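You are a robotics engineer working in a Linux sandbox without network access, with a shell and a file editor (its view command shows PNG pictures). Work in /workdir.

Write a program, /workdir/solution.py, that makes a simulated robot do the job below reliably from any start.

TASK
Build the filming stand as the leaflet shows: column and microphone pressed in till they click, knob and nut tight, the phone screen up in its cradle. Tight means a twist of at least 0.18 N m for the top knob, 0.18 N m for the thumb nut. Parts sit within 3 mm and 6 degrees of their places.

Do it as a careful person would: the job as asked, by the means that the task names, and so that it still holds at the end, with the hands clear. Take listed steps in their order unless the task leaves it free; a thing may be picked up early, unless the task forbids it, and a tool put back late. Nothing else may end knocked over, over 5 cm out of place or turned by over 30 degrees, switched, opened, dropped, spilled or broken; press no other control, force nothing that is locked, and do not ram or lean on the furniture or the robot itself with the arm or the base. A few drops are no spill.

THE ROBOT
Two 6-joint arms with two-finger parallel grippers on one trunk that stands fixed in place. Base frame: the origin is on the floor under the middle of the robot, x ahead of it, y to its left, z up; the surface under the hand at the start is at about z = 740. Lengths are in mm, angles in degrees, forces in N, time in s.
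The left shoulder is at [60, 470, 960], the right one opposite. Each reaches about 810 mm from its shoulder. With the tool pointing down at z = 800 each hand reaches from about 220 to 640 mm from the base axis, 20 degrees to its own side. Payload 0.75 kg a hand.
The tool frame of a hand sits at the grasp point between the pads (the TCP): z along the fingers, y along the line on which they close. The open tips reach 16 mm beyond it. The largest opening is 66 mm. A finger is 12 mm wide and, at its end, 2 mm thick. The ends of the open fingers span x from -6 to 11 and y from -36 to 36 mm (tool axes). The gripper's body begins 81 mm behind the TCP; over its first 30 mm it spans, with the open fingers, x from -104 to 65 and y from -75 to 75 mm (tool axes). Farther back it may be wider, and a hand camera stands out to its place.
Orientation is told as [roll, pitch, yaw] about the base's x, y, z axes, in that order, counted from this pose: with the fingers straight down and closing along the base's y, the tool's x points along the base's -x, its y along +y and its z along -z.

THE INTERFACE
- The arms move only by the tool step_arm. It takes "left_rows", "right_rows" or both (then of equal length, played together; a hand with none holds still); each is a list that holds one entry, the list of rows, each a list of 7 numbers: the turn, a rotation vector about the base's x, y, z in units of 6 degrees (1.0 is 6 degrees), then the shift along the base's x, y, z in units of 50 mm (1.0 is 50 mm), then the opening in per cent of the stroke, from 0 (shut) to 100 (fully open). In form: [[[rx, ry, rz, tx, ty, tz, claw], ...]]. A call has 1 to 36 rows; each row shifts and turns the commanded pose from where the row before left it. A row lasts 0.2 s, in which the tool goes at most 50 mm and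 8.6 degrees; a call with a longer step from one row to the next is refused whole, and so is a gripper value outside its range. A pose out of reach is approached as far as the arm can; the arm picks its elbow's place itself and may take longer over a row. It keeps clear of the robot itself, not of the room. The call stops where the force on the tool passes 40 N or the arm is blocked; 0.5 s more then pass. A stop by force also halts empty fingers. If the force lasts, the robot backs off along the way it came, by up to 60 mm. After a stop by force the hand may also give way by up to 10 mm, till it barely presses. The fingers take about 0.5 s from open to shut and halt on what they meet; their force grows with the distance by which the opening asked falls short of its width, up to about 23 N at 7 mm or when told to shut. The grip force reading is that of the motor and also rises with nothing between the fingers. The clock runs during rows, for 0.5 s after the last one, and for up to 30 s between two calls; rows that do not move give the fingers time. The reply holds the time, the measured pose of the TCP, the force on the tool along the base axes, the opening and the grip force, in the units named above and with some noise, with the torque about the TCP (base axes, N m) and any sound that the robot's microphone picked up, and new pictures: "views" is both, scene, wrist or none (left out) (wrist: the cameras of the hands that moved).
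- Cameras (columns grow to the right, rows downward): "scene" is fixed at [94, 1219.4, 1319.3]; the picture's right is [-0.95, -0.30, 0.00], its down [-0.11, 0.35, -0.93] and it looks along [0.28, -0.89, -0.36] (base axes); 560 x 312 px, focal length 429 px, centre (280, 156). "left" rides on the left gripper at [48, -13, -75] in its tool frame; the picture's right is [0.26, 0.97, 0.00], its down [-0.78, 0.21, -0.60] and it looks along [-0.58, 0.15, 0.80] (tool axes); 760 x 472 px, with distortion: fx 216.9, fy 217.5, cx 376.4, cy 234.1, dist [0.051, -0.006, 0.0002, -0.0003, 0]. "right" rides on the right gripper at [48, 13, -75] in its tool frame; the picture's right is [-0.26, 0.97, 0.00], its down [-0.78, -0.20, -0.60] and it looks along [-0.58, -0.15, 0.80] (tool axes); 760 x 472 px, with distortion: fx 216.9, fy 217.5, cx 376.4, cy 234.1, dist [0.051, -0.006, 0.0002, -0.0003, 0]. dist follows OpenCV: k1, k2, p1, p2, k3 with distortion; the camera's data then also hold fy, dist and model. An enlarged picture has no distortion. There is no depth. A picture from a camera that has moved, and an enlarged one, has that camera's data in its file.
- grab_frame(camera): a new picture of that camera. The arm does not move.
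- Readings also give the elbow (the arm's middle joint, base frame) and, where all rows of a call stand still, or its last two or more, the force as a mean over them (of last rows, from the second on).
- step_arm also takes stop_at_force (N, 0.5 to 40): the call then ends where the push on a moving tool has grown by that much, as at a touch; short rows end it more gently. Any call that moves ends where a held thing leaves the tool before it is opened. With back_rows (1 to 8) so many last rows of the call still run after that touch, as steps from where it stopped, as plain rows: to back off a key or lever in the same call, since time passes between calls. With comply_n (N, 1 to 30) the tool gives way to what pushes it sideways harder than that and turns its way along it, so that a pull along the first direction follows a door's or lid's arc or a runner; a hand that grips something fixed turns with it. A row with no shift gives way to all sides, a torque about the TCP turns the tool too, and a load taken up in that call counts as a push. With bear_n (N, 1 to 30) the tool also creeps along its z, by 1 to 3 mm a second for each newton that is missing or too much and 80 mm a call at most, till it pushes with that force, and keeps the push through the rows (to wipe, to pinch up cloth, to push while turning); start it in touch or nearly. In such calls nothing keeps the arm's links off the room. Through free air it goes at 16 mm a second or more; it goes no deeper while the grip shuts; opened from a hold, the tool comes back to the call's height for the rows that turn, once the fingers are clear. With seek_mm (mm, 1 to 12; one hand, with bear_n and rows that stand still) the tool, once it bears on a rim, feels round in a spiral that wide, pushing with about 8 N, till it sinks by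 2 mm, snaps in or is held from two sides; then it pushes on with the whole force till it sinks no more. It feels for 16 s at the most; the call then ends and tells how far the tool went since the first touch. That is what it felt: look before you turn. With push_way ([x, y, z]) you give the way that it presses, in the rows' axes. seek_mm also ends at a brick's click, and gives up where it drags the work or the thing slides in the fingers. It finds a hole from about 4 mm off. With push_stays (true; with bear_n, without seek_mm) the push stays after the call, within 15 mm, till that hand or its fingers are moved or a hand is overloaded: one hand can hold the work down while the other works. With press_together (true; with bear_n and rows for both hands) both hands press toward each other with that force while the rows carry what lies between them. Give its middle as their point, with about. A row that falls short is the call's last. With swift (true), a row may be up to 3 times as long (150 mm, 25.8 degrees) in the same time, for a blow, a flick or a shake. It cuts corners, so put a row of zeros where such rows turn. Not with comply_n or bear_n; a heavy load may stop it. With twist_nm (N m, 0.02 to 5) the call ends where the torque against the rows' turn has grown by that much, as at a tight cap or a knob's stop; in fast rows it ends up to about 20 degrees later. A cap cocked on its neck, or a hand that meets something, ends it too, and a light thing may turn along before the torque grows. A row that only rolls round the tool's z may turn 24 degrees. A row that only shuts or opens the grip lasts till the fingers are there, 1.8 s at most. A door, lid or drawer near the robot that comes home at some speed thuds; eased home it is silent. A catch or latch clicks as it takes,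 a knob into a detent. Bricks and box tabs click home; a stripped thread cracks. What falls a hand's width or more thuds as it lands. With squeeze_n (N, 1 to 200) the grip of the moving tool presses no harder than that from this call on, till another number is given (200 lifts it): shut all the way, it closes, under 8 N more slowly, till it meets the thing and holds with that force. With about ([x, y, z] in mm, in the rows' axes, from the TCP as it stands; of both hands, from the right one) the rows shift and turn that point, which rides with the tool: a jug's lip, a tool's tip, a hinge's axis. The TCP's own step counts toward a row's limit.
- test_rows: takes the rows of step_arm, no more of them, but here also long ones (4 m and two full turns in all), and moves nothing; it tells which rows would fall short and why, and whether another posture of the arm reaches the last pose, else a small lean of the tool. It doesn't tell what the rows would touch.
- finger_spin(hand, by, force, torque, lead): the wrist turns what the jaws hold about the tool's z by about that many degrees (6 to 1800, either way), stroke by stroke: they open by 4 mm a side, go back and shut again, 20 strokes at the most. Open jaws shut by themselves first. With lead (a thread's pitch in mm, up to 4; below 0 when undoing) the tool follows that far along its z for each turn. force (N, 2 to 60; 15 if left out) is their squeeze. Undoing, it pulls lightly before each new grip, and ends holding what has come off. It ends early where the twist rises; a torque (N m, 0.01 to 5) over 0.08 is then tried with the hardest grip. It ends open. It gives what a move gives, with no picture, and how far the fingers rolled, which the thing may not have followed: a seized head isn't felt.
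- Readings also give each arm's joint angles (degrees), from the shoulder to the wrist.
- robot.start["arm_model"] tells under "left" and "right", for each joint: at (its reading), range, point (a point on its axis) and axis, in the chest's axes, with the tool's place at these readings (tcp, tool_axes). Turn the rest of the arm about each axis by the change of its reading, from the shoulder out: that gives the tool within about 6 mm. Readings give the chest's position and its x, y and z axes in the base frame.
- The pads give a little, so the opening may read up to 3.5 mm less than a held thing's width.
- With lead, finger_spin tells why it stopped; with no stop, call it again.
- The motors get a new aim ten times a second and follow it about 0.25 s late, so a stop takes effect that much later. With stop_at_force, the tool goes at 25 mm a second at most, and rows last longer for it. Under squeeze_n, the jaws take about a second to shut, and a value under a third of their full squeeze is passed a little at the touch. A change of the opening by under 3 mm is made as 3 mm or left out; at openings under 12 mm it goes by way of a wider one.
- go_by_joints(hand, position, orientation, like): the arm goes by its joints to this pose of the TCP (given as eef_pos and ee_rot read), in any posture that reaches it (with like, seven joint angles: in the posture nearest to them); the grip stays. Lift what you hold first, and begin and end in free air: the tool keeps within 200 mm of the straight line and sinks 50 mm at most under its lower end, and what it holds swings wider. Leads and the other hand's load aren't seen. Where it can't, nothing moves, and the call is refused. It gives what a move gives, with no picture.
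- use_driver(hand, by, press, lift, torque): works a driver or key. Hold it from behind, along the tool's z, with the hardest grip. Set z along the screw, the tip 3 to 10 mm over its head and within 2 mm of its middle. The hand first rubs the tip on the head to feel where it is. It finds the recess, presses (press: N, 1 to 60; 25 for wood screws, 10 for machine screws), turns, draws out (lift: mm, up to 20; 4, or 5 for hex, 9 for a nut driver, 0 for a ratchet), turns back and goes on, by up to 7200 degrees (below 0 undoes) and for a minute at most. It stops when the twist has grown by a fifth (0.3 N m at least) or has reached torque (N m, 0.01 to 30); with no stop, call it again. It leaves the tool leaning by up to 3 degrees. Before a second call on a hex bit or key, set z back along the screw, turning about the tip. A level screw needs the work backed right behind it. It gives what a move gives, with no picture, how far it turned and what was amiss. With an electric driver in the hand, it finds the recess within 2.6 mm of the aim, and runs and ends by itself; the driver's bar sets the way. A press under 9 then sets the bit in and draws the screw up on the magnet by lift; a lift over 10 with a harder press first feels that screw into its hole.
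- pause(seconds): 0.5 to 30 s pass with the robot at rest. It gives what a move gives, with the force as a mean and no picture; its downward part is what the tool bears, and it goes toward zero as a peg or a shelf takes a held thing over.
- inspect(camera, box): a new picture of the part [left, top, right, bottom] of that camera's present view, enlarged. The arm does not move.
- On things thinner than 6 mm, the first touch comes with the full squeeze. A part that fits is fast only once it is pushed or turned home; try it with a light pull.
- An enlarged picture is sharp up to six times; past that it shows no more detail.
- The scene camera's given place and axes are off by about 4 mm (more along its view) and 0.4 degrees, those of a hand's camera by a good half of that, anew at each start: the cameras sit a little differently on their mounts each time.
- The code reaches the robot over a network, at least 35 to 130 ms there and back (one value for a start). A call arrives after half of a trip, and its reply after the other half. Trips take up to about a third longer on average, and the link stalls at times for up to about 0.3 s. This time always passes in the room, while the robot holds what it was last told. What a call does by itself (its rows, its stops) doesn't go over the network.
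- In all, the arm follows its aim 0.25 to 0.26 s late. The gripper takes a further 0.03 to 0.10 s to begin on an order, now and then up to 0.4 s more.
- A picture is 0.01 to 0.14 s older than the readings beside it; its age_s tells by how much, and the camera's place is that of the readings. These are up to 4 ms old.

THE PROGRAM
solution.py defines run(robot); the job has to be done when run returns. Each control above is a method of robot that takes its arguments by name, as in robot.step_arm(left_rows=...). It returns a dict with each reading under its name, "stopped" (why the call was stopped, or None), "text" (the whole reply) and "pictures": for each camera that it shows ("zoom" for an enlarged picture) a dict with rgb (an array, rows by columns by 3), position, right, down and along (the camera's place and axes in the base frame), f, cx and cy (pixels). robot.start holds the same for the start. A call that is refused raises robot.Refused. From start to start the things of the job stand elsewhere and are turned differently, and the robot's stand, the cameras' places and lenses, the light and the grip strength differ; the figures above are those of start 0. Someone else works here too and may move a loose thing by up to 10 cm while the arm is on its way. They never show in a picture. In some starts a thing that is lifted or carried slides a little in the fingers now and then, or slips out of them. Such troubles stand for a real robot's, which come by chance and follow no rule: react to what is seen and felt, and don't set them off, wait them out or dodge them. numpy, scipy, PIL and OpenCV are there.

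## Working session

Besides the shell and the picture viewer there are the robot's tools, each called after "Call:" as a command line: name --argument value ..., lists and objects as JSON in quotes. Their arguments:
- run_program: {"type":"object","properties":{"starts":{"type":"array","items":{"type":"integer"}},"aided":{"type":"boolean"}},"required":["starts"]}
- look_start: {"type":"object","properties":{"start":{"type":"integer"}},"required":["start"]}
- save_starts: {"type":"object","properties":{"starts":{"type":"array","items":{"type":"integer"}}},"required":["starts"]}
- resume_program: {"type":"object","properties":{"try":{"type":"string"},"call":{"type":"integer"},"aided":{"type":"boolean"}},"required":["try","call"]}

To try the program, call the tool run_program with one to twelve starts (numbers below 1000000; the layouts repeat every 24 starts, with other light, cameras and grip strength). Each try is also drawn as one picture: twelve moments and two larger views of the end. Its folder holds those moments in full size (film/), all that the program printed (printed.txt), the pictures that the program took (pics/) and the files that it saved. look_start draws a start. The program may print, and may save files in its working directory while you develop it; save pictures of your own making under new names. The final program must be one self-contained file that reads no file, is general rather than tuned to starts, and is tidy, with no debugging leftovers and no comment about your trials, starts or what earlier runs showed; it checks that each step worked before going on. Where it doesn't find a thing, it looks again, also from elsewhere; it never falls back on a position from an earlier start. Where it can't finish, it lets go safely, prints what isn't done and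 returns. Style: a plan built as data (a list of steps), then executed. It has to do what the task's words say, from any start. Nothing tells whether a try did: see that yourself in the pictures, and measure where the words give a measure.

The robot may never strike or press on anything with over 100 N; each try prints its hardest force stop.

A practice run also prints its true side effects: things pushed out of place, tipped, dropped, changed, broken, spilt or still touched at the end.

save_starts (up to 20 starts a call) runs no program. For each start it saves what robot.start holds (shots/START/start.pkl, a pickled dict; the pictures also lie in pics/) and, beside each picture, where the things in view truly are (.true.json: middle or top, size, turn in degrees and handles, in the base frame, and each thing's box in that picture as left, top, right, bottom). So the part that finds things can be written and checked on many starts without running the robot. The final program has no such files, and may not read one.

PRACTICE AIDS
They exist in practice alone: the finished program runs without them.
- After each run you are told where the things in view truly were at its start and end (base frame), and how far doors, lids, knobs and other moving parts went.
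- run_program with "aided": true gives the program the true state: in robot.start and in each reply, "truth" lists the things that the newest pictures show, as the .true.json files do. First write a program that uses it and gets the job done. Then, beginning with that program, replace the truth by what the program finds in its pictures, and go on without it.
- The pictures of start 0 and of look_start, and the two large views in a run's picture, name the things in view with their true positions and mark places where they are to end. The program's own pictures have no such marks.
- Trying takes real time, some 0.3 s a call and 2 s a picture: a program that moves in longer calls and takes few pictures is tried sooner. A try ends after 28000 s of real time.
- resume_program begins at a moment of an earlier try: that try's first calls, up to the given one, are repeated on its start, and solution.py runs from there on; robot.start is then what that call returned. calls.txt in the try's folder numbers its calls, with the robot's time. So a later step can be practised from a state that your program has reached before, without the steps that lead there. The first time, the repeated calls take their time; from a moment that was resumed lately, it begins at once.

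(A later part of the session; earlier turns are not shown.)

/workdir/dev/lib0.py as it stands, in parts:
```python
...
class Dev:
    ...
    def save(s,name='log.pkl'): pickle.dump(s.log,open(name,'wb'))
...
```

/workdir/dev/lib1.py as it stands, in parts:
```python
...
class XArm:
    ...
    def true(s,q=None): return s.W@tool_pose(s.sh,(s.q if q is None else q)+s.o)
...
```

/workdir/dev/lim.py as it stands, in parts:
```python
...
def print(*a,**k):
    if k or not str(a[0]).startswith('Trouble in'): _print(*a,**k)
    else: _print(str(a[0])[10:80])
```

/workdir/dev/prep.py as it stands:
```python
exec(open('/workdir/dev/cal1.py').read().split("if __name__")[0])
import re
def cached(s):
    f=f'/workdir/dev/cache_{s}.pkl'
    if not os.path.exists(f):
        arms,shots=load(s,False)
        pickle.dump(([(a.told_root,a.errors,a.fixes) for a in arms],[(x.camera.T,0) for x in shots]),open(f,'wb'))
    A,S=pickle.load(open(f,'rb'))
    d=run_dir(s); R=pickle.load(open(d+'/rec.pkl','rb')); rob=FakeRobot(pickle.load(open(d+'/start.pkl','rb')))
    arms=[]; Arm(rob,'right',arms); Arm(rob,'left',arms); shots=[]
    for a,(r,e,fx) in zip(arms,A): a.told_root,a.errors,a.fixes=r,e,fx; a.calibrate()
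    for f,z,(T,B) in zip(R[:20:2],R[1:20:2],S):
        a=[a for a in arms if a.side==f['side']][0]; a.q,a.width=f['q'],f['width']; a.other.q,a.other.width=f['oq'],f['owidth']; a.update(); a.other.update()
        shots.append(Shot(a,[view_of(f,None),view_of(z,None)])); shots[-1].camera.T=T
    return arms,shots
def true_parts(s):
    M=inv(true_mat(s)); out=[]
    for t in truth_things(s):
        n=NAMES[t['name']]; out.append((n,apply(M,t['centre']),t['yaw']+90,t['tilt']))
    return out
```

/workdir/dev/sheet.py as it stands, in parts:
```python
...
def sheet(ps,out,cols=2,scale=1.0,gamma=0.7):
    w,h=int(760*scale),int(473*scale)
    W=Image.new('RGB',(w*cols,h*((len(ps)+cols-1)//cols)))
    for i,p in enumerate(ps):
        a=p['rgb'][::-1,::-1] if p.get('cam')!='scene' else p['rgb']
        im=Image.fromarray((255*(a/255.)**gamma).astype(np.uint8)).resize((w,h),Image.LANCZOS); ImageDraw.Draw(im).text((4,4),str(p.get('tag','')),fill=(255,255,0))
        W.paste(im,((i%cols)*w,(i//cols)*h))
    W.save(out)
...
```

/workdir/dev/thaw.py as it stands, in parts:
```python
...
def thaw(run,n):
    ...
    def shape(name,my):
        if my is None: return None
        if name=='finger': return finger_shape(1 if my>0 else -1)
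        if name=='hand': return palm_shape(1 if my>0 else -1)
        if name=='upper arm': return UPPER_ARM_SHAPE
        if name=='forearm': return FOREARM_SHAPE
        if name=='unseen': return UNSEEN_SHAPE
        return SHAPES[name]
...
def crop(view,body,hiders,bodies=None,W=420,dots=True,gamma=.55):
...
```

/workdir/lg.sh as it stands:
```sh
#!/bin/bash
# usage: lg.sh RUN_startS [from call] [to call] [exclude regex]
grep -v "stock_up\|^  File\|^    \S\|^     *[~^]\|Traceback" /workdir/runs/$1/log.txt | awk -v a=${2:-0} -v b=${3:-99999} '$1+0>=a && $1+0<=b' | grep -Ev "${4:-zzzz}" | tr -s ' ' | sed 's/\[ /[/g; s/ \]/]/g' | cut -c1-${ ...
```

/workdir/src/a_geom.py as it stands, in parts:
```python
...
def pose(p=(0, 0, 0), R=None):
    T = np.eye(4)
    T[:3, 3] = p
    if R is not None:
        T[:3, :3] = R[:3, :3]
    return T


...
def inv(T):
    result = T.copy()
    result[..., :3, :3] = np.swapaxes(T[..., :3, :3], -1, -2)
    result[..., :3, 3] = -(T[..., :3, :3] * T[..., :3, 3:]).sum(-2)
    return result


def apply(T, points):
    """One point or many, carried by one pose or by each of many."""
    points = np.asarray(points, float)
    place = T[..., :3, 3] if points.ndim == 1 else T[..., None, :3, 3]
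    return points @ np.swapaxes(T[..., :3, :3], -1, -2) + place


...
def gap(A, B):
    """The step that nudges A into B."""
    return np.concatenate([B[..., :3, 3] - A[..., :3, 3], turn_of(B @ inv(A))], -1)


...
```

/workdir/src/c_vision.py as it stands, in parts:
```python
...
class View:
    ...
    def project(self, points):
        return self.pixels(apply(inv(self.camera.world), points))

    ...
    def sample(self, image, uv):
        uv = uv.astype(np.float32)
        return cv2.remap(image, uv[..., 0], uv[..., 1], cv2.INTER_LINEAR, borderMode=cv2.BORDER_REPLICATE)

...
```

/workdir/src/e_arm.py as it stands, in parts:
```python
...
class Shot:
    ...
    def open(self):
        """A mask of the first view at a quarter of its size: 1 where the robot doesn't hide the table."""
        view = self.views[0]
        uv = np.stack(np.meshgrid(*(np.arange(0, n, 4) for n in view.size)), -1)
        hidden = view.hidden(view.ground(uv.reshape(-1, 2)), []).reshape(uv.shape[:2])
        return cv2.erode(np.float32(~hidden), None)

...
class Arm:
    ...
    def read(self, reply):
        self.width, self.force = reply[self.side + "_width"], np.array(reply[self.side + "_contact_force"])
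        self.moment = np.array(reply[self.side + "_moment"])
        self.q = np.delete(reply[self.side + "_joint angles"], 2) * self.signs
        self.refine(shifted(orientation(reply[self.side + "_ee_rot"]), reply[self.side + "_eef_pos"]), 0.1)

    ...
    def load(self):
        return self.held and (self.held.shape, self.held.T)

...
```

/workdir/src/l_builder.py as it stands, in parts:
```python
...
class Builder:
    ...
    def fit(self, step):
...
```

```bash
cd /workdir && for d in runs/036_*; do echo "== $d"; grep -E "TROUBLE|thud|stopped" $d/log.txt | cut -c1-160 | head -20; done; cat dev/lim.py dev/mock.py
```

```text
== runs/036_start23
 129   224 TROUBLE the column doesn't go in
 328   586 TROUBLE the fingers don't get round the yoke
== runs/036_start312
1137  2065 TROUBLE the phone doesn't show clearly over its seat
1176  2145   > heard: thud stopped in row 22 (right hand): the held thing left the tool; the commanded pose is now the measured one
1176  2145 TROUBLE the right arm was stopped (stopped in row 22 (right hand): the held thing left the tool; the commanded pose is now the measured one)
1228  2240 TROUBLE the phone didn't stay where it was set down
1355  2451 TROUBLE the phone doesn't go in
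== runs/036_start316
 289   506   > stopped in row 6 (right hand): the held thing left the tool; the commanded pose is now the measured one
 289   506 TROUBLE the right arm was stopped (stopped in row 6 (right hand): the held thing left the tool; the commanded pose is now the measured one)
 928  1768 TROUBLE the stand gives way as the nut is turned
== runs/036_start321
== runs/036_start323
  62   130   > stopped in row 7 (right hand): the held thing left the tool; the commanded pose is now the measured one
  62   130 TROUBLE the right arm was stopped (stopped in row 7 (right hand): the held thing left the tool; the commanded pose is now the measured one)
 285   526 TROUBLE the yoke has slipped
 326   614 TROUBLE the yoke doesn't show clearly over its seat
 366   705 TROUBLE no hand can bring the yoke to its place
 402   772 TROUBLE no hand can bring the yoke to its place
 437   852 TROUBLE no hand can bring the yoke to its place
 473   934 TROUBLE no hand can bring the yoke to its place
 473   934 TROUBLE 'fit yoke' failed again and again
 476   961 TROUBLE there is no room to set the yoke down
== runs/036_start324
  83   167 TROUBLE no hand can bring the microphone to its place
 118   234 TROUBLE no hand can bring the microphone to its place
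 152   316 TROUBLE no hand can bring the microphone to its place
 186   398 TROUBLE no hand can bring the microphone to its place
 220   481 TROUBLE no hand can bring the microphone to its place
 254   564 TROUBLE no hand can bring the microphone to its place
 254   564 TROUBLE 'fit microphone' failed again and again
== runs/036_start325
 154   273 TROUBLE the short spacer is not where it was
 244   448 TROUBLE the yoke is not where it was
1412  2746 TROUBLE the phone doesn't show clearly over its seat
1417  2758   > heard: thud stopped in row 11 (right hand): the held thing left the tool; the commanded pose is now the measured one
1417  2758 TROUBLE the right arm was stopped (stopped in row 11 (right hand): the held thing left the tool; the commanded pose is now the measured one)
1451  2812 TROUBLE there is no room to set the phone down
== runs/036_start330
 404   735 TROUBLE the washer is not between the fingers
== runs/036_start333
 396   657 TROUBLE the right arm can't reach that far
 396   657 TROUBLE the right arm can't reach that far
== runs/036_start334
 155   287 TROUBLE the right arm can't reach that far
 838  1529   > stopped in row 7 (right hand): the held thing left the tool; the commanded pose is now the measured one
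 838  1529 TROUBLE the right arm was stopped (stopped in row 7 (right hand): the held thing left the tool; the commanded pose is now the measured one)
== runs/036_start339
 112   215 TROUBLE the microphone is not where it was
1069  1875 TROUBLE the cradle doesn't show clearly over its seat
1097  1926   > heard: thud stopped in row 7 (left hand): the held thing left the tool; the commanded pose is now the measured one
1097  1926 TROUBLE the left arm was stopped (stopped in row 7 (left hand): the held thing left the tool; the commanded pose is now the measured one)
1106  1943 TROUBLE there is no room to set the cradle down
1191  2109 TROUBLE the phone doesn't show clearly over its seat
1206  2137   > heard: thud stopped in row 10 (right hand): the held thing left the tool; the commanded pose is now the measured one
1206  2137 TROUBLE the right arm was stopped (stopped in row 10 (right hand): the held thing left the tool; the commanded pose is now the measured one)
1228  2172 TROUBLE there is no room to set the phone down
== runs/036_start999989
def log_truth(robot,k):
    if DEV['start'].get('truth'): pickle.dump([robot.grab_frame(camera=c).get('truth') for c in ('scene','right','left')[:1+2*(k==19)]],open('truth_%d.pkl'%k,'wb'))
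def _run(robot):
    DEV['start']=dict(robot.start)
    if RESUME: builder=load_state(robot,'/workdir/runs/%s/state_%d.pkl'%RESUME)
    else: builder=Builder(robot); builder.scout.survey()
    try:
        for k in range(RESUME[1] if RESUME else 0,LIMIT):
            save_state(builder,'state_%d.pkl'%k); note('STATE',k,'real',int(time.time()-DEV['t0']))
            if k not in SKIP: builder.carry_out(PLAN[k])
            if k in(1,8,10,15,16): log_truth(robot,k)
        save_state(builder,'state_%d.pkl'%LIMIT); note('STATE',LIMIT)
    except Trouble as e: print('GAVE UP',e); builder.retire(); return
    if LIMIT==len(PLAN): builder.retire(); print('DONE'); log_truth(robot,19)
_print=print
def print(*a,**k):
    if k or not str(a[0]).startswith('Trouble in'): _print(*a,**k)
    else: _print(str(a[0])[10:80])
# mock.py LAYOUT|RUN[:K] ... : runs the plan on a perfect kinematic robot with perfect sight
exec(open('/workdir/dev/prep.py').read())
H=open('/workdir/dev/hook.py').read(); exec(H[H.index('def load_state'):H.index('def truth(')]); exec(H[H.index('def desc'):H.index('def spy(')])
import traceback
DEV={}; M=dict(t=0,calls=0,turned=0,worst=[]); V=os.environ.get('V','')
def note(*a):
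    if a[0] in('TURN','ASIDE') or V: print('   ',*['%.1f'%x if isinstance(x,float) else x for x in a])
Lag.aim=lambda s,q,ways=0: q+0
Lag.learn=lambda *a: None
def send(s,aims,openings=None):
    if openings is not None: s.opening=openings[-1]
    aims=np.array(aims); room=M['b'].room; who=sys._getframe(2).f_code.co_name
    M['t']+=.2*len(aims)+.65; M['calls']+=1
    if who=='travel':
        r=min(room.room_for(s,q,s.width if openings is None else openings[i])[0] for i,q in enumerate(aims))
        if r<3: print('    close travel',s.side,round(r,1))
    s.q=aims[-1].copy(); s.aim=s.q.copy()
    if s.opening>0: s.width=min(s.opening,66)
    elif s.hold and not s.held: s.width=max(s.hold.width-.8,0)
    s.update()
Arm.send=send; Arm.sync=lambda s: setattr(s,'astray',False)
def bear(s,start,force): s.clicks+=force>10 and s.hold.part.name!='base'; M['t']+=1.7; return 0
Arm.bear_down=bear
_stroke=Arm.stroke
def stroke(s,axis,start,angle,opening):
    shut=s.opening==0; M['turned']=M['turned']+angle if shut else 0; _stroke(s,axis,start,angle,opening)
    M['h']=M.get('h',0)-shut*angle/360*PITCH
    return .1+.3*(shut and M['h']<0),np.zeros(2)
Arm.stroke=stroke
def pic(s,points=None): M['calls']+=1; M['t']+=.15
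Arm.picture=pic
Scout.match=lambda s,*a: True
def study(s,arms,host,mouth,span,radii=None):
    M['calls']+=2
    if host.name in('knob','nut'): M['h']=host.T[2,3]-[x for x in PLAN if x.part==host.name][0].seat[2]
    return {b:.9 for b in s.room.things}
Scout.study=study
Scout.take_stock=lambda s: print('    STOCK')
_choose=Builder.choose
def choose(s,step):
    t=time.time(); r=_choose(s,step); h=r[1]; c=h[0].cost+h[1].cost
    if c>60 or not r[2] or V or time.time()-t>5 or step.part in os.environ.get('SHOW',''): print('   ',step.part,r[0].place.round(),desc(h[0]),'|',desc(h[1]),apply(h[0].grasp,PINCH).round(),'' if r[2] else 'via %s'%h[1].part.place.round(),'%.0fs'%(time.time()-t))
    return r
Builder.choose=choose
class R0:
    Refused=Exception
def builder_for(a):
    if a.isdigit():
        s=int(a); arms,shots=cached(s); b=Builder(arms[0].robot); room=b.room; room.arms[:]=arms; room.locate_stand()
        room.things=[Body(n,SHAPES[n],T) for n,T in pickle.load(open(f'/workdir/dev/found_{s}.pkl','rb')) if n!='leaflet']
        if s==7: [x for x in room.things if x.name=='column'][0].T=pose((100,-165,4))
        room.built=[room.things[0]]; room.things.append(Search(shots,[]).leaflet())
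        for x in arms: x.q=PARKED.copy(); x.aim=x.q.copy(); x.width=x.opening=66; x.astray=False; x.update()
        return b,0
    if '@' in a:
        a,xy=a.split('@'); b,k=builder_for(a); mid=sum(x.root[:3,3] for x in b.room.arms)/2; d=np.append(np.array(eval(xy))-mid[:2],0)
        for x in b.room.arms: x.root=shifted(x.root,d); x.update()
        b.room.locate_stand(); return b,k
    run,k=(a+':0').split(':')[:2]; p=f'/workdir/runs/{run}/state_{k}.pkl'; r=R0(); r.start=pickle.load(open(p,'rb'))['start']; b=load_state(r,p)
    for x in b.room.arms: x.q=PARKED.copy(); x.aim=x.q.copy(); x.width=x.opening=66; x.astray=False; x.update()
    return b,int(k)
def play(a):
    b,k=builder_for(a); M.update(b=b,t=0,calls=0); t0=time.time(); print('==',a)
    try:
        for step in PLAN[k:int(os.environ.get('TO',99))]: b.carry_out(step)
        b.retire()
    except Trouble as e: print('    GAVE UP',e)
    except Exception: traceback.print_exc()
    print('    sim %.0f s, %d calls, cpu %.0f s'%(M['t'],M['calls'],time.time()-t0)); return b
if __name__=='__main__':
    for a in sys.argv[1:]: play(a)
```

```bash
cd /workdir && ls runs/036_start339 | head -50; W=220 ./lg.sh 036_start339 1050 1110; echo; W=220 ./lg.sh 036_start339 1175 1230
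```

```text
calls.txt
film
film.png
fits
log.txt
pics
printed.txt
sends.pkl
solution.py
state_0.pkl
state_1.pkl
state_10.pkl
state_11.pkl
state_12.pkl
state_13.pkl
state_14.pkl
state_15.pkl
state_16.pkl
state_17.pkl
state_18.pkl
state_19.pkl
state_2.pkl
state_3.pkl
state_4.pkl
state_5.pkl
state_6.pkl
state_7.pkl
state_8.pkl
state_9.pkl
truth_1.pkl
truth_10.pkl
truth_15.pkl
truth_16.pkl
truth_19.pkl
truth_8.pkl
1052 1843 STATE 17 real 4761
1052 1843 choose ===== cradle [-100. 315. 0.] l25^ az91 c17 | l25^ az-93 c13 [0. 0. 8.] True
1054 1849 fit103 look_at x1 cradle 0.91/572 | cradle[0.3 0.7 0.7 0.5 -0.5 -0.]
1058 1854 grip 0 56.90
1060 1856 fit104 look_at_load x1 cradle 0.92/605 | 
1063 1866 fit105 look_at_load x1 cradle 0.87/579 | 
1066 1873 fit106 study cradle 0.84/787 column 0.60/3 yoke 0.93/255 long s 0.97/156 boom 0.79/245 washer 0.89/73 knob 0.76/91 lamp 0.86/42 lamp 0.80/43 weight 0.64/80 weight 0.70/80 nut 0.92/54 | hand[-0.8 -0.1 -0.4 -0.1 
1069 1875 fit107 study cradle 0.48/448 yoke 0.92/248 long s 0.97/151 boom 0.80/184 washer 0.89/47 knob 0.64/136 lamp 0.77/48 lamp 0.75/54 weight 0.69/47 weight 0.64/35 nut 0.77/43 | hand[-0.3 -0.2 -0.8 -0.1 -0.2 0.1] han
1069 1875 TROUBLE the cradle doesn't show clearly over its seat
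1097 1926 > heard: thud stopped in row 7 (left hand): the held thing left the tool; the commanded pose is now the measured one
1097 1926 TROUBLE the left arm was stopped (stopped in row 7 (left hand): the held thing left the tool; the commanded pose is now the measured one)
1105 1943 fit108 leaflet leafle 0.71/459 | leafle[-0.8 -1.4 -0. -0.2 0.5 -0.4]
1105 1943 rss 379
1106 1943 fit109 look_at_load x33 LOST cradle 0.01/2 | 
1106 1943 TROUBLE there is no room to set the cradle down

1176 2086 fit118 look_at_load x1 phone 0.90/295 | phone[-0.8 -0.3 -0.4 -0.1 -0.3 0.3]
1178 2092 fit119 look_at_load x1 phone 0.92/302 | 
1181 2098 fit120 study phone 0.79/390 short 0.91/10 yoke 0.88/356 long s 0.93/114 boom 0.93/164 washer 0.80/79 knob 0.83/85 lamp 0.85/67 lamp 0.68/108 weight 0.83/63 weight 0.77/72 nut 0.69/87 cradle 0.85/446 | hand[0. -
1184 2100 fit121 study phone 0.70/364 short 0.83/5 yoke 0.91/344 long s 0.93/119 boom 0.96/153 washer 0.83/38 knob 0.80/67 lamp 0.71/46 lamp 0.70/112 weight 0.82/50 weight 0.73/71 nut 0.69/74 cradle 0.80/404 | 
1185 2103 try [0.78 0.33 5.17] [-0.01 -0.21 -0.61 -0.09 0.36 0.] [-1. -1. -1. 1. 1. -1.] [53. 34. 54. 3. 89. -39.]
1186 2104 try [-1.05 1.31 5.48] [0.05 -0.51 -0.13 0.3 -0.04 -0.16] [-1. -1. -1. 1. 1. -1.] [53. 34. 54. 3. 89. -39.]
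1187 2106 try [-0.5 2.08 5.27] [0.15 -0.28 -0.51 0.08 0.07 -0.06] [-1. -1. -1. 1. 1. -1.] [53. 34. 54. 3. 89. -39.]
1188 2108 enter 0 None sank -6.46 [-0.33 2.59 13.36 1.17 -0.72 0.07]
1191 2109 fit122 study phone 0.50/259 column 0.40/4 short 0.83/5 yoke 0.88/318 long s 0.92/127 boom 0.83/163 washer 0.76/53 knob 0.82/81 lamp 0.57/20 lamp 0.70/112 weight 0.80/60 weight 0.73/89 nut 0.78/93 cradle 0.70/37
1191 2109 TROUBLE the phone doesn't show clearly over its seat
1206 2137 > heard: thud stopped in row 10 (right hand): the held thing left the tool; the commanded pose is now the measured one
1206 2137 TROUBLE the right arm was stopped (stopped in row 10 (right hand): the held thing left the tool; the commanded pose is now the measured one)
1227 2172 fit123 leaflet leafle 0.73/426 | leafle[-1.1 -2. 0. -0.2 0.3 -0.5]
1227 2172 rss 390
1228 2172 fit124 look_at_load x33 LOST phone 0.04/9 | 
1228 2172 TROUBLE there is no room to set the phone down
```

```bash
cd /workdir && W=220 ./lg.sh 036_start312 1115 1180; echo; W=220 ./lg.sh 036_start325 1390 1452
```

```text
1118 2030 fit111 study column 1.00/5 short 1.00/23 yoke 0.91/419 long s 0.94/101 boom 0.94/132 washer 0.80/66 knob 0.85/170 lamp 0.86/175 lamp 0.72/63 weight 0.79/100 weight 0.78/111 nut 0.77/53 cradle 0.80/790 | 
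1118 2030 GAUGE cradle [0.35 0.16 0.24 0.14 -0.07 0.2]
1118 2030 STATE 18 real 5257
1118 2030 choose ===== phone [-90. -200. 11.] r34u az89 c0 | r35u az91 c9 [-0. 0. 8.] True
1120 2037 fit112 look_at x1 phone 0.93/320 | phone[-2.2 1.4 -0. 0.8 0.5 0.]
1124 2043 try [-0.32 1.23 0.06] [0.15 0.03 -0.03 0.18 -0.05 -0.05] [-1. -1. -1. -1. 1. 1.] [25. 34. 109. 56. 38. -120.]
1125 2044 try [-0.12 1.11 -0.63] [0.12 0.25 -0.39 -0.46 0.27 0.54] [-1. -1. -1. -1. 1. 1.] [25. 34. 109. 56. 38. -120.]
1126 2046 grip 0 55.20
1128 2048 fit113 look_at_load x1 phone 0.84/272 | 
1131 2057 fit114 look_at_load x1 phone 0.80/257 | 
1134 2062 fit115 study phone 0.66/348 short 1.00/18 yoke 0.94/269 long s 0.92/119 boom 0.89/179 washer 0.81/91 knob 0.81/110 lamp 0.93/43 lamp 0.85/122 weight 0.83/65 weight 0.81/64 nut 0.76/111 cradle 0.87/470 | 
1137 2065 fit116 study phone 0.38/197 short 1.00/21 yoke 0.93/268 long s 0.95/125 boom 0.77/154 washer 0.65/54 knob 0.80/99 lamp 0.93/43 lamp 0.86/124 weight 0.76/41 weight 0.78/66 nut 0.75/107 cradle 0.70/362 | hand[0. 
1137 2065 TROUBLE the phone doesn't show clearly over its seat
1174 2131 fit117 leaflet leafle 0.67/498 | leafle[-1.9 -2.9 0.1 -0.2 0.2 -0.6]
1174 2131 rss 375
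1175 2131 fit118 look_at_load x3 phone 0.88/271 | phone[3.8 2.1 7.7 1.1 -0.7 -0.5]
1175 2131 choose ===== phone [-197. -503. 320.] r7u az26 c0 | r33u az135 c19 [0. 1. 16.] False
1176 2145 > heard: thud stopped in row 22 (right hand): the held thing left the tool; the commanded pose is now the measured one
1176 2145 TROUBLE the right arm was stopped (stopped in row 22 (right hand): the held thing left the tool; the commanded pose is now the measured one)

1390 2709 grip 66.00 66.00
1394 2712 fit130 study short 1.00/17 yoke 0.86/205 long s 0.97/231 boom 0.89/226 washer 0.83/96 knob 0.86/171 lamp 0.83/85 weight 0.80/66 weight 0.77/72 nut 0.68/108 cradle 0.78/901 | 
1394 2712 GAUGE cradle [-0.36 0.31 0.31 0.37 -0.29 0.04]
1394 2712 STATE 18 real 6117
1394 2712 choose ===== phone [-90. -200. 12.] r55u az90 c0 | r55u az91 c9 [0. 0. 8.] True
1397 2722 fit131 look_at x1 phone 0.97/363 | phone[-3. 1.9 0.1 0.6 0.3 0.2]
1401 2728 grip 0 55.20
1403 2730 fit132 look_at_load x1 phone 0.94/309 | phone[-1.3 -0.7 -0.4 -1.1 -0.9 0.3]
1406 2739 fit133 look_at_load x1 phone 0.95/316 | phone[0.9 -0.1 0.2 0.3 1. -0.2]
1409 2744 fit134 study phone 0.76/379 short 0.96/22 yoke 0.84/241 long s 0.94/137 boom 0.79/163 washer 0.82/67 knob 0.81/87 lamp 0.98/49 lamp 0.75/112 weight 0.75/67 weight 0.75/73 nut 0.61/86 cradle 0.79/565 | hand[0.6 
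1412 2746 fit135 study phone 0.43/213 short 1.00/22 yoke 0.84/236 long s 0.97/141 boom 0.77/123 washer 0.71/37 knob 0.89/127 lamp 1.00/49 lamp 0.74/109 weight 0.72/46 weight 0.74/81 nut 0.71/113 cradle 0.64/401 | phone[-
1412 2746 TROUBLE the phone doesn't show clearly over its seat
1417 2758 > heard: thud stopped in row 11 (right hand): the held thing left the tool; the commanded pose is now the measured one
1417 2758 TROUBLE the right arm was stopped (stopped in row 11 (right hand): the held thing left the tool; the commanded pose is now the measured one)
1450 2812 fit136 leaflet leafle 0.60/420 | leafle[-1.8 -5. 0.1 -0.2 -0. -0.7]
1450 2812 rss 379
1451 2812 fit137 look_at_load x33 LOST phone 0.18/49 | 
1451 2812 TROUBLE there is no room to set the phone down
```

```bash
cd /workdir && W=200 ./lg.sh 036_start312 1265 1480 | grep -v "try \[" | sed -E 's/(short|yoke|long s|washer|knob|lamp|weight|nut|column|boom) [01]\.[0-9]+\/[0-9]+ //g' | head -90; python3 - <<'E'
import json,glob
d=json.load(open(sorted(glob.glob('/workdir/shots/300/pics/*scene.true.json'))[0]))
d=d['things'] if isinstance(d,dict) else d
for t in d:
    if 'phone' in t['name'] or 'cradle' in t['name']: print(t)
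E
```

```text
1265 2316 fit125 look_at x1 phone 0.96/390 | phone[-1. 1.7 -0.5 0.4 0.1 0.4]
1269 2322 grip 0 55.20
1271 2324 fit126 look_at_load x1 phone 0.87/281 | phone[-0.6 -1. -1.7 2.1 -1.1 -0.1]
1273 2329 fit127 look_at_load x1 phone 0.86/271 | phone[0.3 -0.1 1. -0.2 0.3 0.9]
1276 2335 fit128 study phone 0.87/391 cradle 0.86/651 | ba
1279 2337 fit129 study phone 0.87/393 cradle 0.88/676 | 
1281 2341 enter 0 None sank 0.12 [-0.18 0.18 6.78 0.55 -0.11 0.09]
1282 2344 enter 0 rock sank -0.06 [0.42 0.93 6.96 0.54 -0.35 -0.06]
1285 2345 fit130 study phone 0.88/417 cradle 0.88/677 | 
1290 2353 dipped [-2.37 0.6 7.22 0.32 6.64 0.29] 6.90
1291 2355 drawn [-1.98 2.44 7.43 0.14 7.37 0.75]
1292 2357 enter 1 [1. 0. 0.] sank 0.25 [-0.75 1.82 6.65 0.53 -0.29 0.12]
1293 2360 enter 1 rock sank 0.23 [-0.81 1.84 6.67 0.75 -0.11 -0.01]
1296 2361 fit131 study phone 0.87/414 cradle 0.87/673 | hand[-1. 0.5 -0
1299 2367 dipped [2.85 0.5 10.23 0.38 -6.63 -0.36] 6.90
1300 2368 drawn [1.12 -2.47 10.05 0.62 -7. -0.9]
1301 2370 enter 2 [-1. 0. 0.] sank -0.04 [-0.89 1.1 6.94 0.43 -0.25 0.06]
1302 2374 enter 2 rock sank 0.07 [-0.87 0.29 6.83 0.48 -0.12 -0.15]
1305 2375 fit132 study phone 0.76/416 cradle 0.81/618 | phone[0.6 0.5 0
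1309 2382 enter 3 None sank 0.22 [0.52 0.64 6.68 0.46 -0.07 -0.23]
1310 2385 enter 3 rock sank 0.19 [-0.43 0.91 6.71 0.66 -0.05 -0.14]
1313 2386 fit133 study phone 0.78/423 cradle 0.79/607 | cradle[0.1 -0.1
1316 2391 dipped [-2.81 0.51 6.21 0.36 6.99 0.08] 6.90
1317 2393 drawn [0.58 1.56 4.97 0.1 7.07 0.37]
1318 2395 enter 4 [1. 0. 0.] sank 0.39 [-0.01 0.49 6.51 0.43 -0.12 0.02]
1319 2398 enter 4 rock sank 0.34 [-0.07 -0.66 6.56 0.36 -0.06 -0.28]
1322 2399 fit134 study phone 0.82/444 cradle 0.76/568 | 
1325 2404 dipped [2.93 0.92 9.78 0.49 -6.59 -0.37] 6.90
1326 2406 drawn [0.69 -1.04 9.3 0.62 -7.18 -0.58]
1327 2408 enter 5 [-1. 0. 0.] sank 0.53 [-0.31 0.69 6.37 0.52 -0.33 -0.29]
1328 2411 enter 5 rock sank 0.55 [-0.33 0.46 6.35 0.51 -0.29 0.18]
1331 2412 fit135 study phone 0.77/418 cradle 0.74/571 | 
1333 2417 enter 6 None sank 0.09 [-0.39 1.55 6.81 0.47 -0.23 0.13]
1334 2420 enter 6 rock sank -0.02 [-0.5 0.18 6.92 0.24 -0.19 -0.18]
1337 2421 fit136 study phone 0.77/416 cradle 0.74/568 | hand[0.7 -0.7 -
1342 2429 dipped [-3.4 0.21 6.07 0.09 6.74 0.03] 6.90
1343 2431 drawn [-0.34 1.48 4.54 -0.02 7.24 0.51]
1344 2433 enter 7 [1. 0. 0.] sank 0.33 [1.2 0.87 6.57 0.69 -0.13 -0.58]
1345 2436 enter 7 rock sank 1.61 [0.76 0.22 5.29 0.54 0.45 -0.33]
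1348 2437 fit137 study phone 0.79/408 cradle 0.79/575 | hand[-0.4 0.8 -
1352 2444 dipped [2.25 1.3 8.5 0.58 -6.8 -0.03] 6.90
1353 2446 drawn [-1.36 -1.04 8.39 0.67 -7.08 -0.22]
1354 2448 enter 8 [-1. 0. 0.] sank 1.00 [-0.43 0.91 5.9 0.58 -0.38 0.13]
1355 2451 enter 8 rock sank 1.28 [0.37 0.59 5.62 0.65 -0.26 -0.]
1355 2451 TROUBLE the phone doesn't go in
1392 2518 fit138 leaflet leafle 0.63/481 | leafle[-2. -2.6 0.1 -0.2 0.3 -0.6]
1392 2518 rss 475
1393 2518 fit139 look_at_load x1 phone 0.82/254 | phone[-0.3 0.5 3.5 -2.2 -1.4 -1.6]
1393 2518 choose ===== phone [-199. -505. 325.] r7u az28 c0 | r64u az1 c23 [-1. -3. 11.] False
1395 2537 fit140 look_at_load x1 phone 0.84/276 | phone[4.4 -0. 2.8 1.1 4.9 -0.3]
1395 2537 choose ===== phone [-75. -56. 47.] r64u az0 c0 | r69u az2 c82 [-1. -5. 16.] False
1397 2545 fit141 look_at_load x1 phone 0.83/275 | 
1401 2550 grip 66.00 66.00
1404 2554 fit142 look_at x1 phone 0.91/320 | phone[0.8 1.6 0.4 0.3 -0.4 2.]
1404 2554 choose ===== phone [-75. -53. 12.] r35^ az2 c15 | r35^ az92 c49 [-0. 0. 8.] True
1406 2562 fit143 look_at x1 phone 0.89/320 | phone[-2.5 -0.7 0.2 0.7 0.1 -0.]
1411 2569 grip 0 55.20
1413 2571 fit144 look_at_load x1 phone 0.89/293 | phone[-0.1 0.4 0.3 -0.7 0.7 -0.6]
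1416 2584 fit145 look_at_load x1 phone 0.85/283 | 
1419 2590 fit146 study phone 0.64/352 cradle 0.82/511 | phone
1422 2592 fit147 study phone 0.67/369 cradle 0.80/391 | cradl
1426 2599 enter 0 None sank -0.17 [1.37 0.85 7.07 0.64 -0.64 0.12]
1427 2602 enter 0 rock sank 1.22 [-0.17 -0.62 5.68 0.07 -0.17 -0.25]
1430 2603 fit148 study phone 0.65/362 cradle 0.80/427 | cradl
1433 2609 dipped [2.47 0.92 4.99 0.06 -7.21 0.1] 6.90
1434 2610 drawn [0.22 -1.17 4.03 -0.01 -7.1 -0.28]
1435 2612 enter 1 [-1. 0. 0.] sank 5.17 [0.72 0.26 1.73 0.1 -0.11 -0.13]
1436 2613 slide 6.00 -3.00 [1.03 0.91 1.16 0.49 -0.22 0.03]
1437 2615 slide 5.00 -3.00 [0.38 0.87 1.46 0.22 -0.19 -0.09]
1438 2617 slide 5.00 -3.00 [0.27 0.79 1.69 0.29 -0.08 -0.14]
1440 2619 grip 66.00 66.00
1444 2622 fit149 study cradle 0.88/590 phone 0.85/464 | phon
1444 2622 GAUGE phone [0.04 -0.49 0.03 0.05 -0.89 0.17]
1444 2622 STATE 19
1451 2634 real 6106.63 cpu 159.54
{'name': 'phone cradle', 'centre': [333.0, 391.0, 753.0], 'size': [125.0, 63.0, 15.0], 'yaw': -92.0, 'tilt': 0, 'foot_top_z': [746.0, 761.0], 'box': [231, 227, 303, 284]}
{'name': 'phone', 'centre': [325.0, -195.0, 762.0], 'size': [118.0, 56.0, 9.0], 'yaw': -90.0, 'tilt': 0, 'foot_top_z': [758.0, 767.0], 'box': [345, 136, 375, 152]}
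{'name': 'microphone', 'centre': [639.0, -268.0, 750.0], 'size': [23.0, 23.0, 74.0], 'yaw': -77.0, 'tilt': 83, 'foot_top_z': [732.0, 767.0]}
```

```bash
cd /workdir && cat dev/sh.py dev/thaw.py; python3 - <<'E'
import pickle,cv2,numpy as np
from PIL import Image
ims=[]
for k in (129,147):
    d=pickle.load(open(f'/workdir/runs/036_start312/fits/{k:03d}.pkl','rb'))
    row=[cv2.imdecode(v[0],1) for v in d['views']]
    print([r.shape for r in row])
    ims.append(np.hstack([(255*(r/255.)**.7).astype(np.uint8)[::-1,::-1] for r in row]))
Image.fromarray(np.vstack(ims)).save('/workdir/dev/sheet.png')
E
```

```text
import sys
from PIL import Image
ims=[Image.open('runs/%s/fits/%03d.jpg'%(a.split(':')[0],int(k))) for a in sys.argv[1:] for k in a.split(':')[1].split(',')]
rows=[];cur=[]
for i in ims:
    if sum(j.width for j in cur)+i.width>1600: rows.append(cur); cur=[]
    cur.append(i)
rows.append(cur)
S=Image.new('RGB',(max(sum(i.width for i in r) for r in rows),sum(max(i.height for i in r) for r in rows))); y=0
for r in rows:
    x=0
    for i in r: S.paste(i,(x,y)); x+=i.width
    y+=max(i.height for i in r)
S.save('dev/sheet.png')
exec(open('/workdir/dev/c2.py').read())
def thaw(run,n):
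    d=pickle.load(open(f'/workdir/runs/{run}/fits/{n:03d}.pkl','rb')); N=d['nodes']; B={}
    def shape(name,my):
        if my is None: return None
        if name=='finger': return finger_shape(1 if my>0 else -1)
        if name=='hand': return palm_shape(1 if my>0 else -1)
        if name=='upper arm': return UPPER_ARM_SHAPE
        if name=='forearm': return FOREARM_SHAPE
        if name=='unseen': return UNSEEN_SHAPE
        return SHAPES[name]
    def get(i):
        if i is None: return None
        if i not in B:
            name,T,p,my=N[i]; B[i]=Body(name,shape(name,my),T.copy(),get(p))
        return B[i]
    views=[]
    for png,f,c,k,cam,bl in d['views']:
        v=View(dict(rgb=cv2.imdecode(png,1),f=f[0],fy=f[1],cx=c[0],cy=c[1],dist=k),get(cam)); v.blinders=[get(b) for b in bl]; views.append(v)
    return dict(views=views,bodies=[get(b) for b in d['bodies']],free={get(b):s for b,s in d['free'].items()},hiders=[get(b) for b in d['hiders']],radii=d['radii'],priors={get(b):T for b,T in d['priors'].items()})
def crop(view,body,hiders,bodies=None,W=420,dots=True,gamma=.55):
    uv=view.project(apply(body.world,body.shape.hull)); m=(uv.min(0)+uv.max(0))/2; h=np.ptp(uv,axis=0).max()*.68
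    S=W/(2*h); M=np.array([[S,0,W/2-S*m[0]],[0,S,W/2-S*m[1]]])
    im=cv2.warpAffine((255*(view.rgb/255.)**gamma).astype(np.uint8),M,(W,W),flags=cv2.INTER_CUBIC)
    if dots:
      for t in traces_of([view],bodies or [body],hiders,1):
        for q,ok in zip(t.misses()[1],t.matched()):
            q=M@[*q,1]; cv2.circle(im,(int(q[0]*16),int(q[1]*16)),18,(0,255,0) if ok else (255,0,0),-1,cv2.LINE_AA,4)
    return np.ascontiguousarray(im[::-1,::-1]) if view.camera.world[2,1]>0 else im
[(473, 760, 3), (473, 760, 3)]
[(473, 760, 3), (473, 760, 3)]
```

View /workdir/dev/sheet.png

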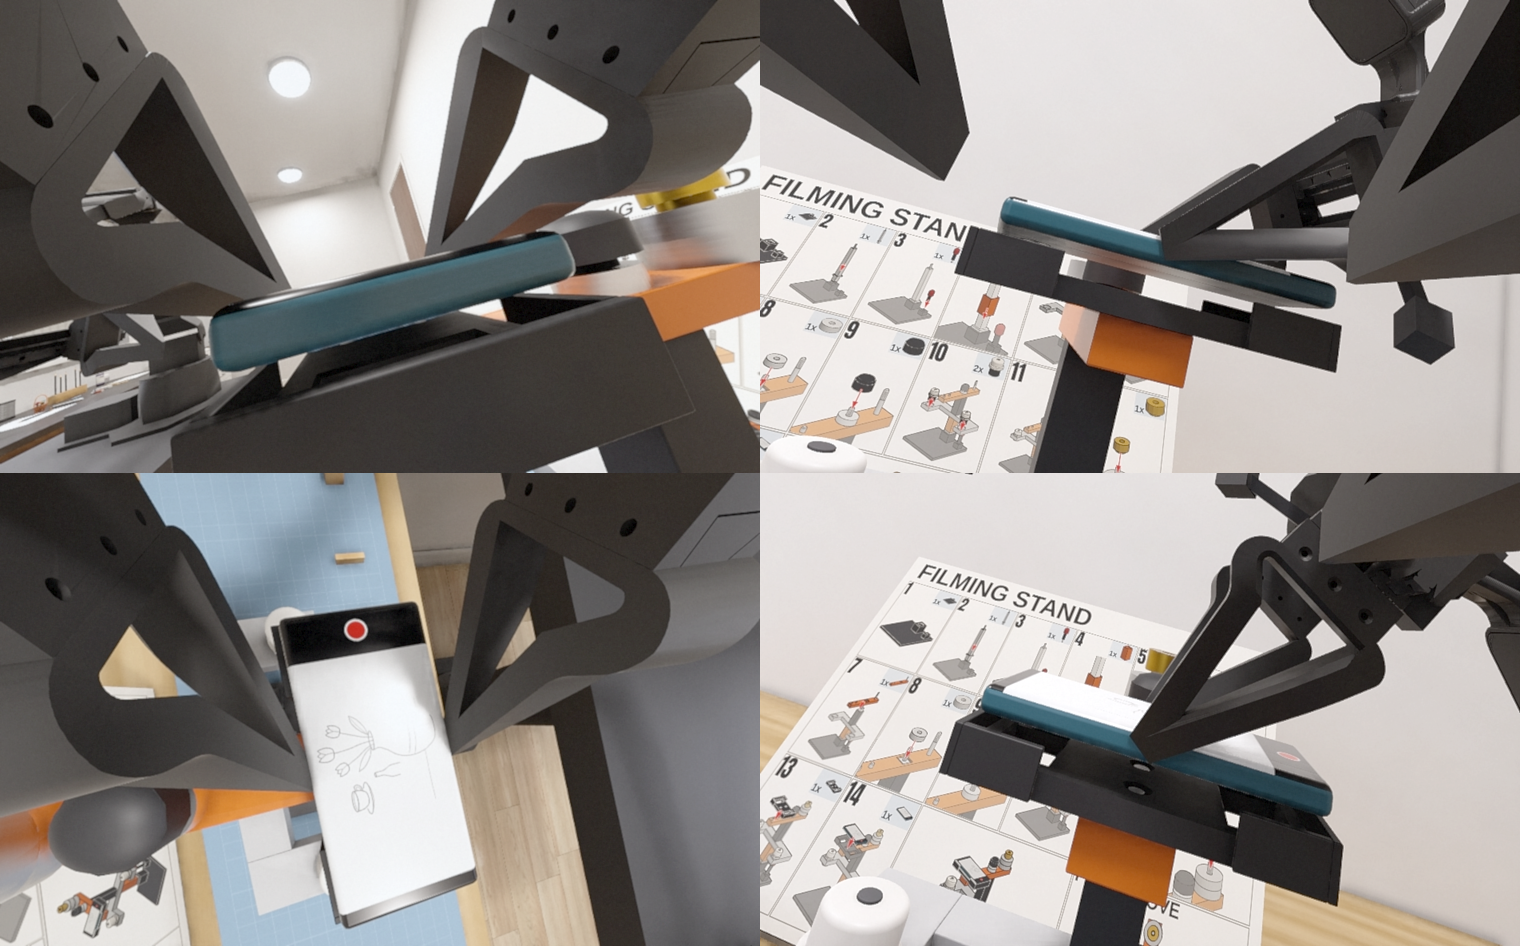

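```bash
cd /workdir && cat > dev/x31.py <<'E'
exec(open('/workdir/dev/thaw.py').read())
ims=[]
for n in (129,147):
    d=thaw('036_start312',n); ph=[b for b in d['bodies'] if b.name=='phone'][0]; cr=[b for b in d['bodies'] if b.name=='cradle'][0]
    r=fit(d['views'],d['bodies'],d['free'],d['hiders'],d['radii'],d['priors'])
    print(n,gap(pose((0,0,7.4)),inv(cr.world)@ph.world).round(2),r[ph],r[cr])
    ims.append(np.hstack([crop(v,ph,d['hiders'],[ph,cr],W=760)[150:610] for v in d['views']]))
Image.fromarray(np.vstack(ims)).save('/workdir/dev/sheet.png')
E
python3 dev/x31.py
```

```text
129 [-0.09  0.12 10.46 -0.24  0.37 -0.62] (0.8733333333333333, 393) (0.8848167539267016, 676)
147 [ 0.55 -1.   10.96  0.38 -0.48  1.2 ] (0.6672694394213382, 369) (0.7995910020449898, 391)
```

View /workdir/dev/sheet.png

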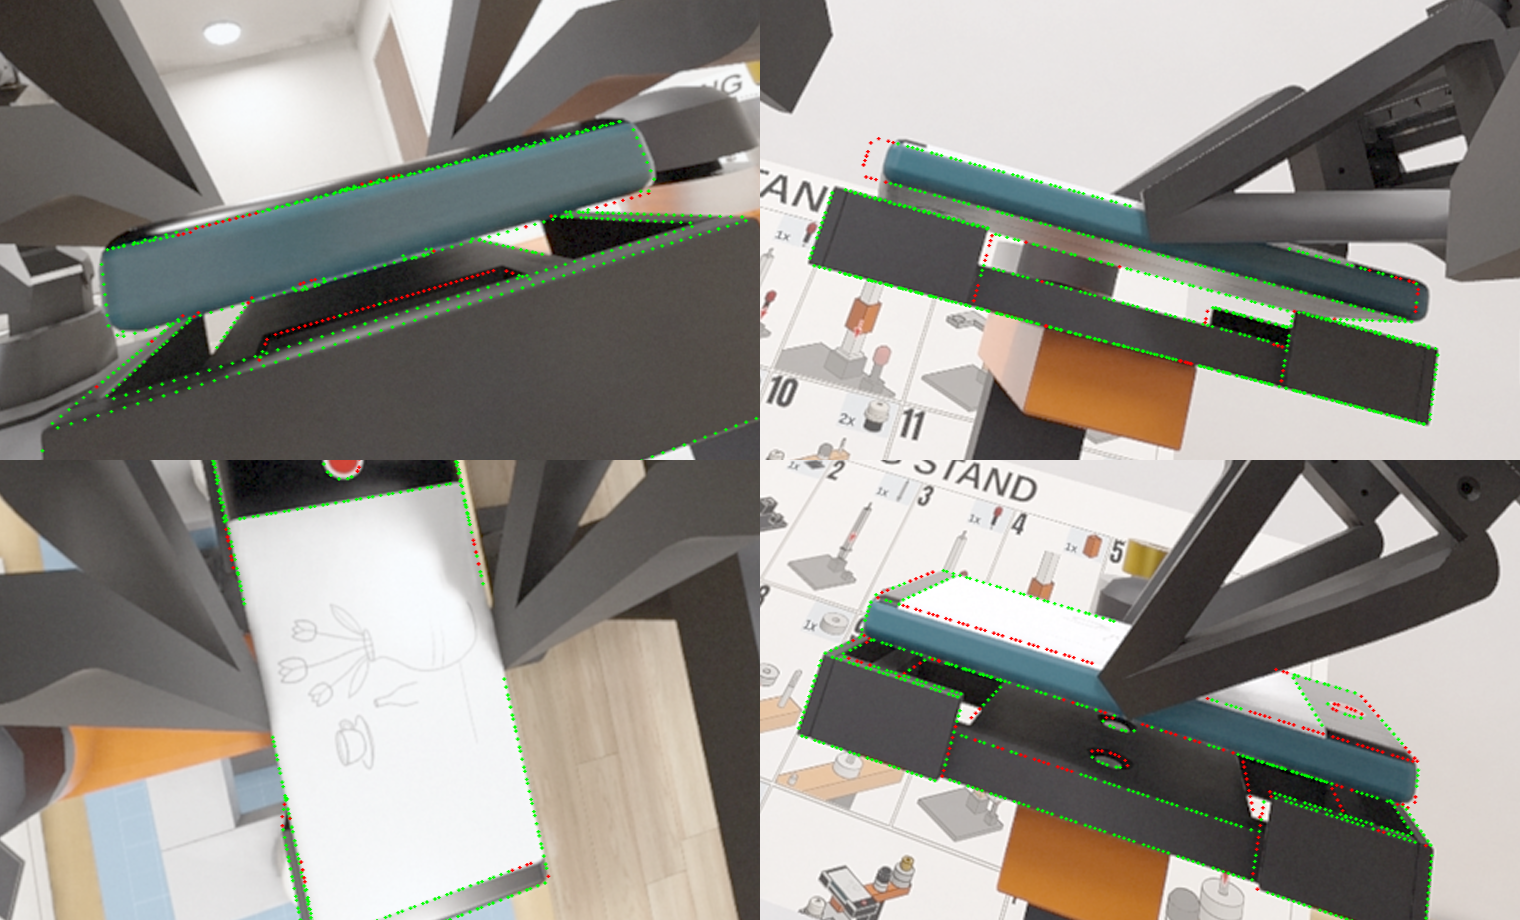

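```bash
cd /workdir && cat > dev/x32.py <<'E'
exec(open('/workdir/dev/thaw.py').read())
import glob,re
ims=[]
for run in ('036_start312','036_start321','036_start333','036_start23'):
    L=[l for l in open(f'/workdir/runs/{run}/log.txt') if re.search(r'fit\d+ look_at x1 +phone',l)]
    n=int(re.search(r'fit(\d+)',L[-1]).group(1))
    d=thaw(run,n); ph=d['bodies'][0]
    r=fit(d['views'],d['bodies'],d['free'],d['hiders'],d['radii'],d['priors']); v=d['views'][0]
    print(run,n,r[ph],apply(inv(ph.world),v.camera.place).round())
    S=6; xs,ys=np.meshgrid(np.arange(-33,33,1/S),np.arange(-64,64,1/S))
    uv=v.project(apply(ph.world,np.stack([xs,ys,0*xs+9],-1).reshape(-1,3))).reshape(*xs.shape,2)
    im=np.ascontiguousarray(v.sample((255*(v.rgb/255.)**.6).astype(np.uint8),uv))
    for x in (-28,-26,26,28): 
        for y in range(0,im.shape[0],24): im[y:y+4,int((x+33)*S)]=(255,0,0)
    for y in (-59,-57,57,59):
        for x in range(0,im.shape[1],24): im[int((y+64)*S),x:x+4]=(255,0,0)
    ims.append(im)
Image.fromarray(np.hstack(ims)).save('/workdir/dev/sheet.png')
E
python3 dev/x32.py
```

```text
036_start312 143 (0.8913649025069638, 320) [  7. -27. 144.]
036_start321 102 (0.9083769633507853, 347) [-13. -99.  99.]
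036_start333 114 (0.7810810810810811, 289) [ 13.  35. 139.]
036_start23 123 (0.9093484419263456, 321) [ 12.  -7. 148.]
```

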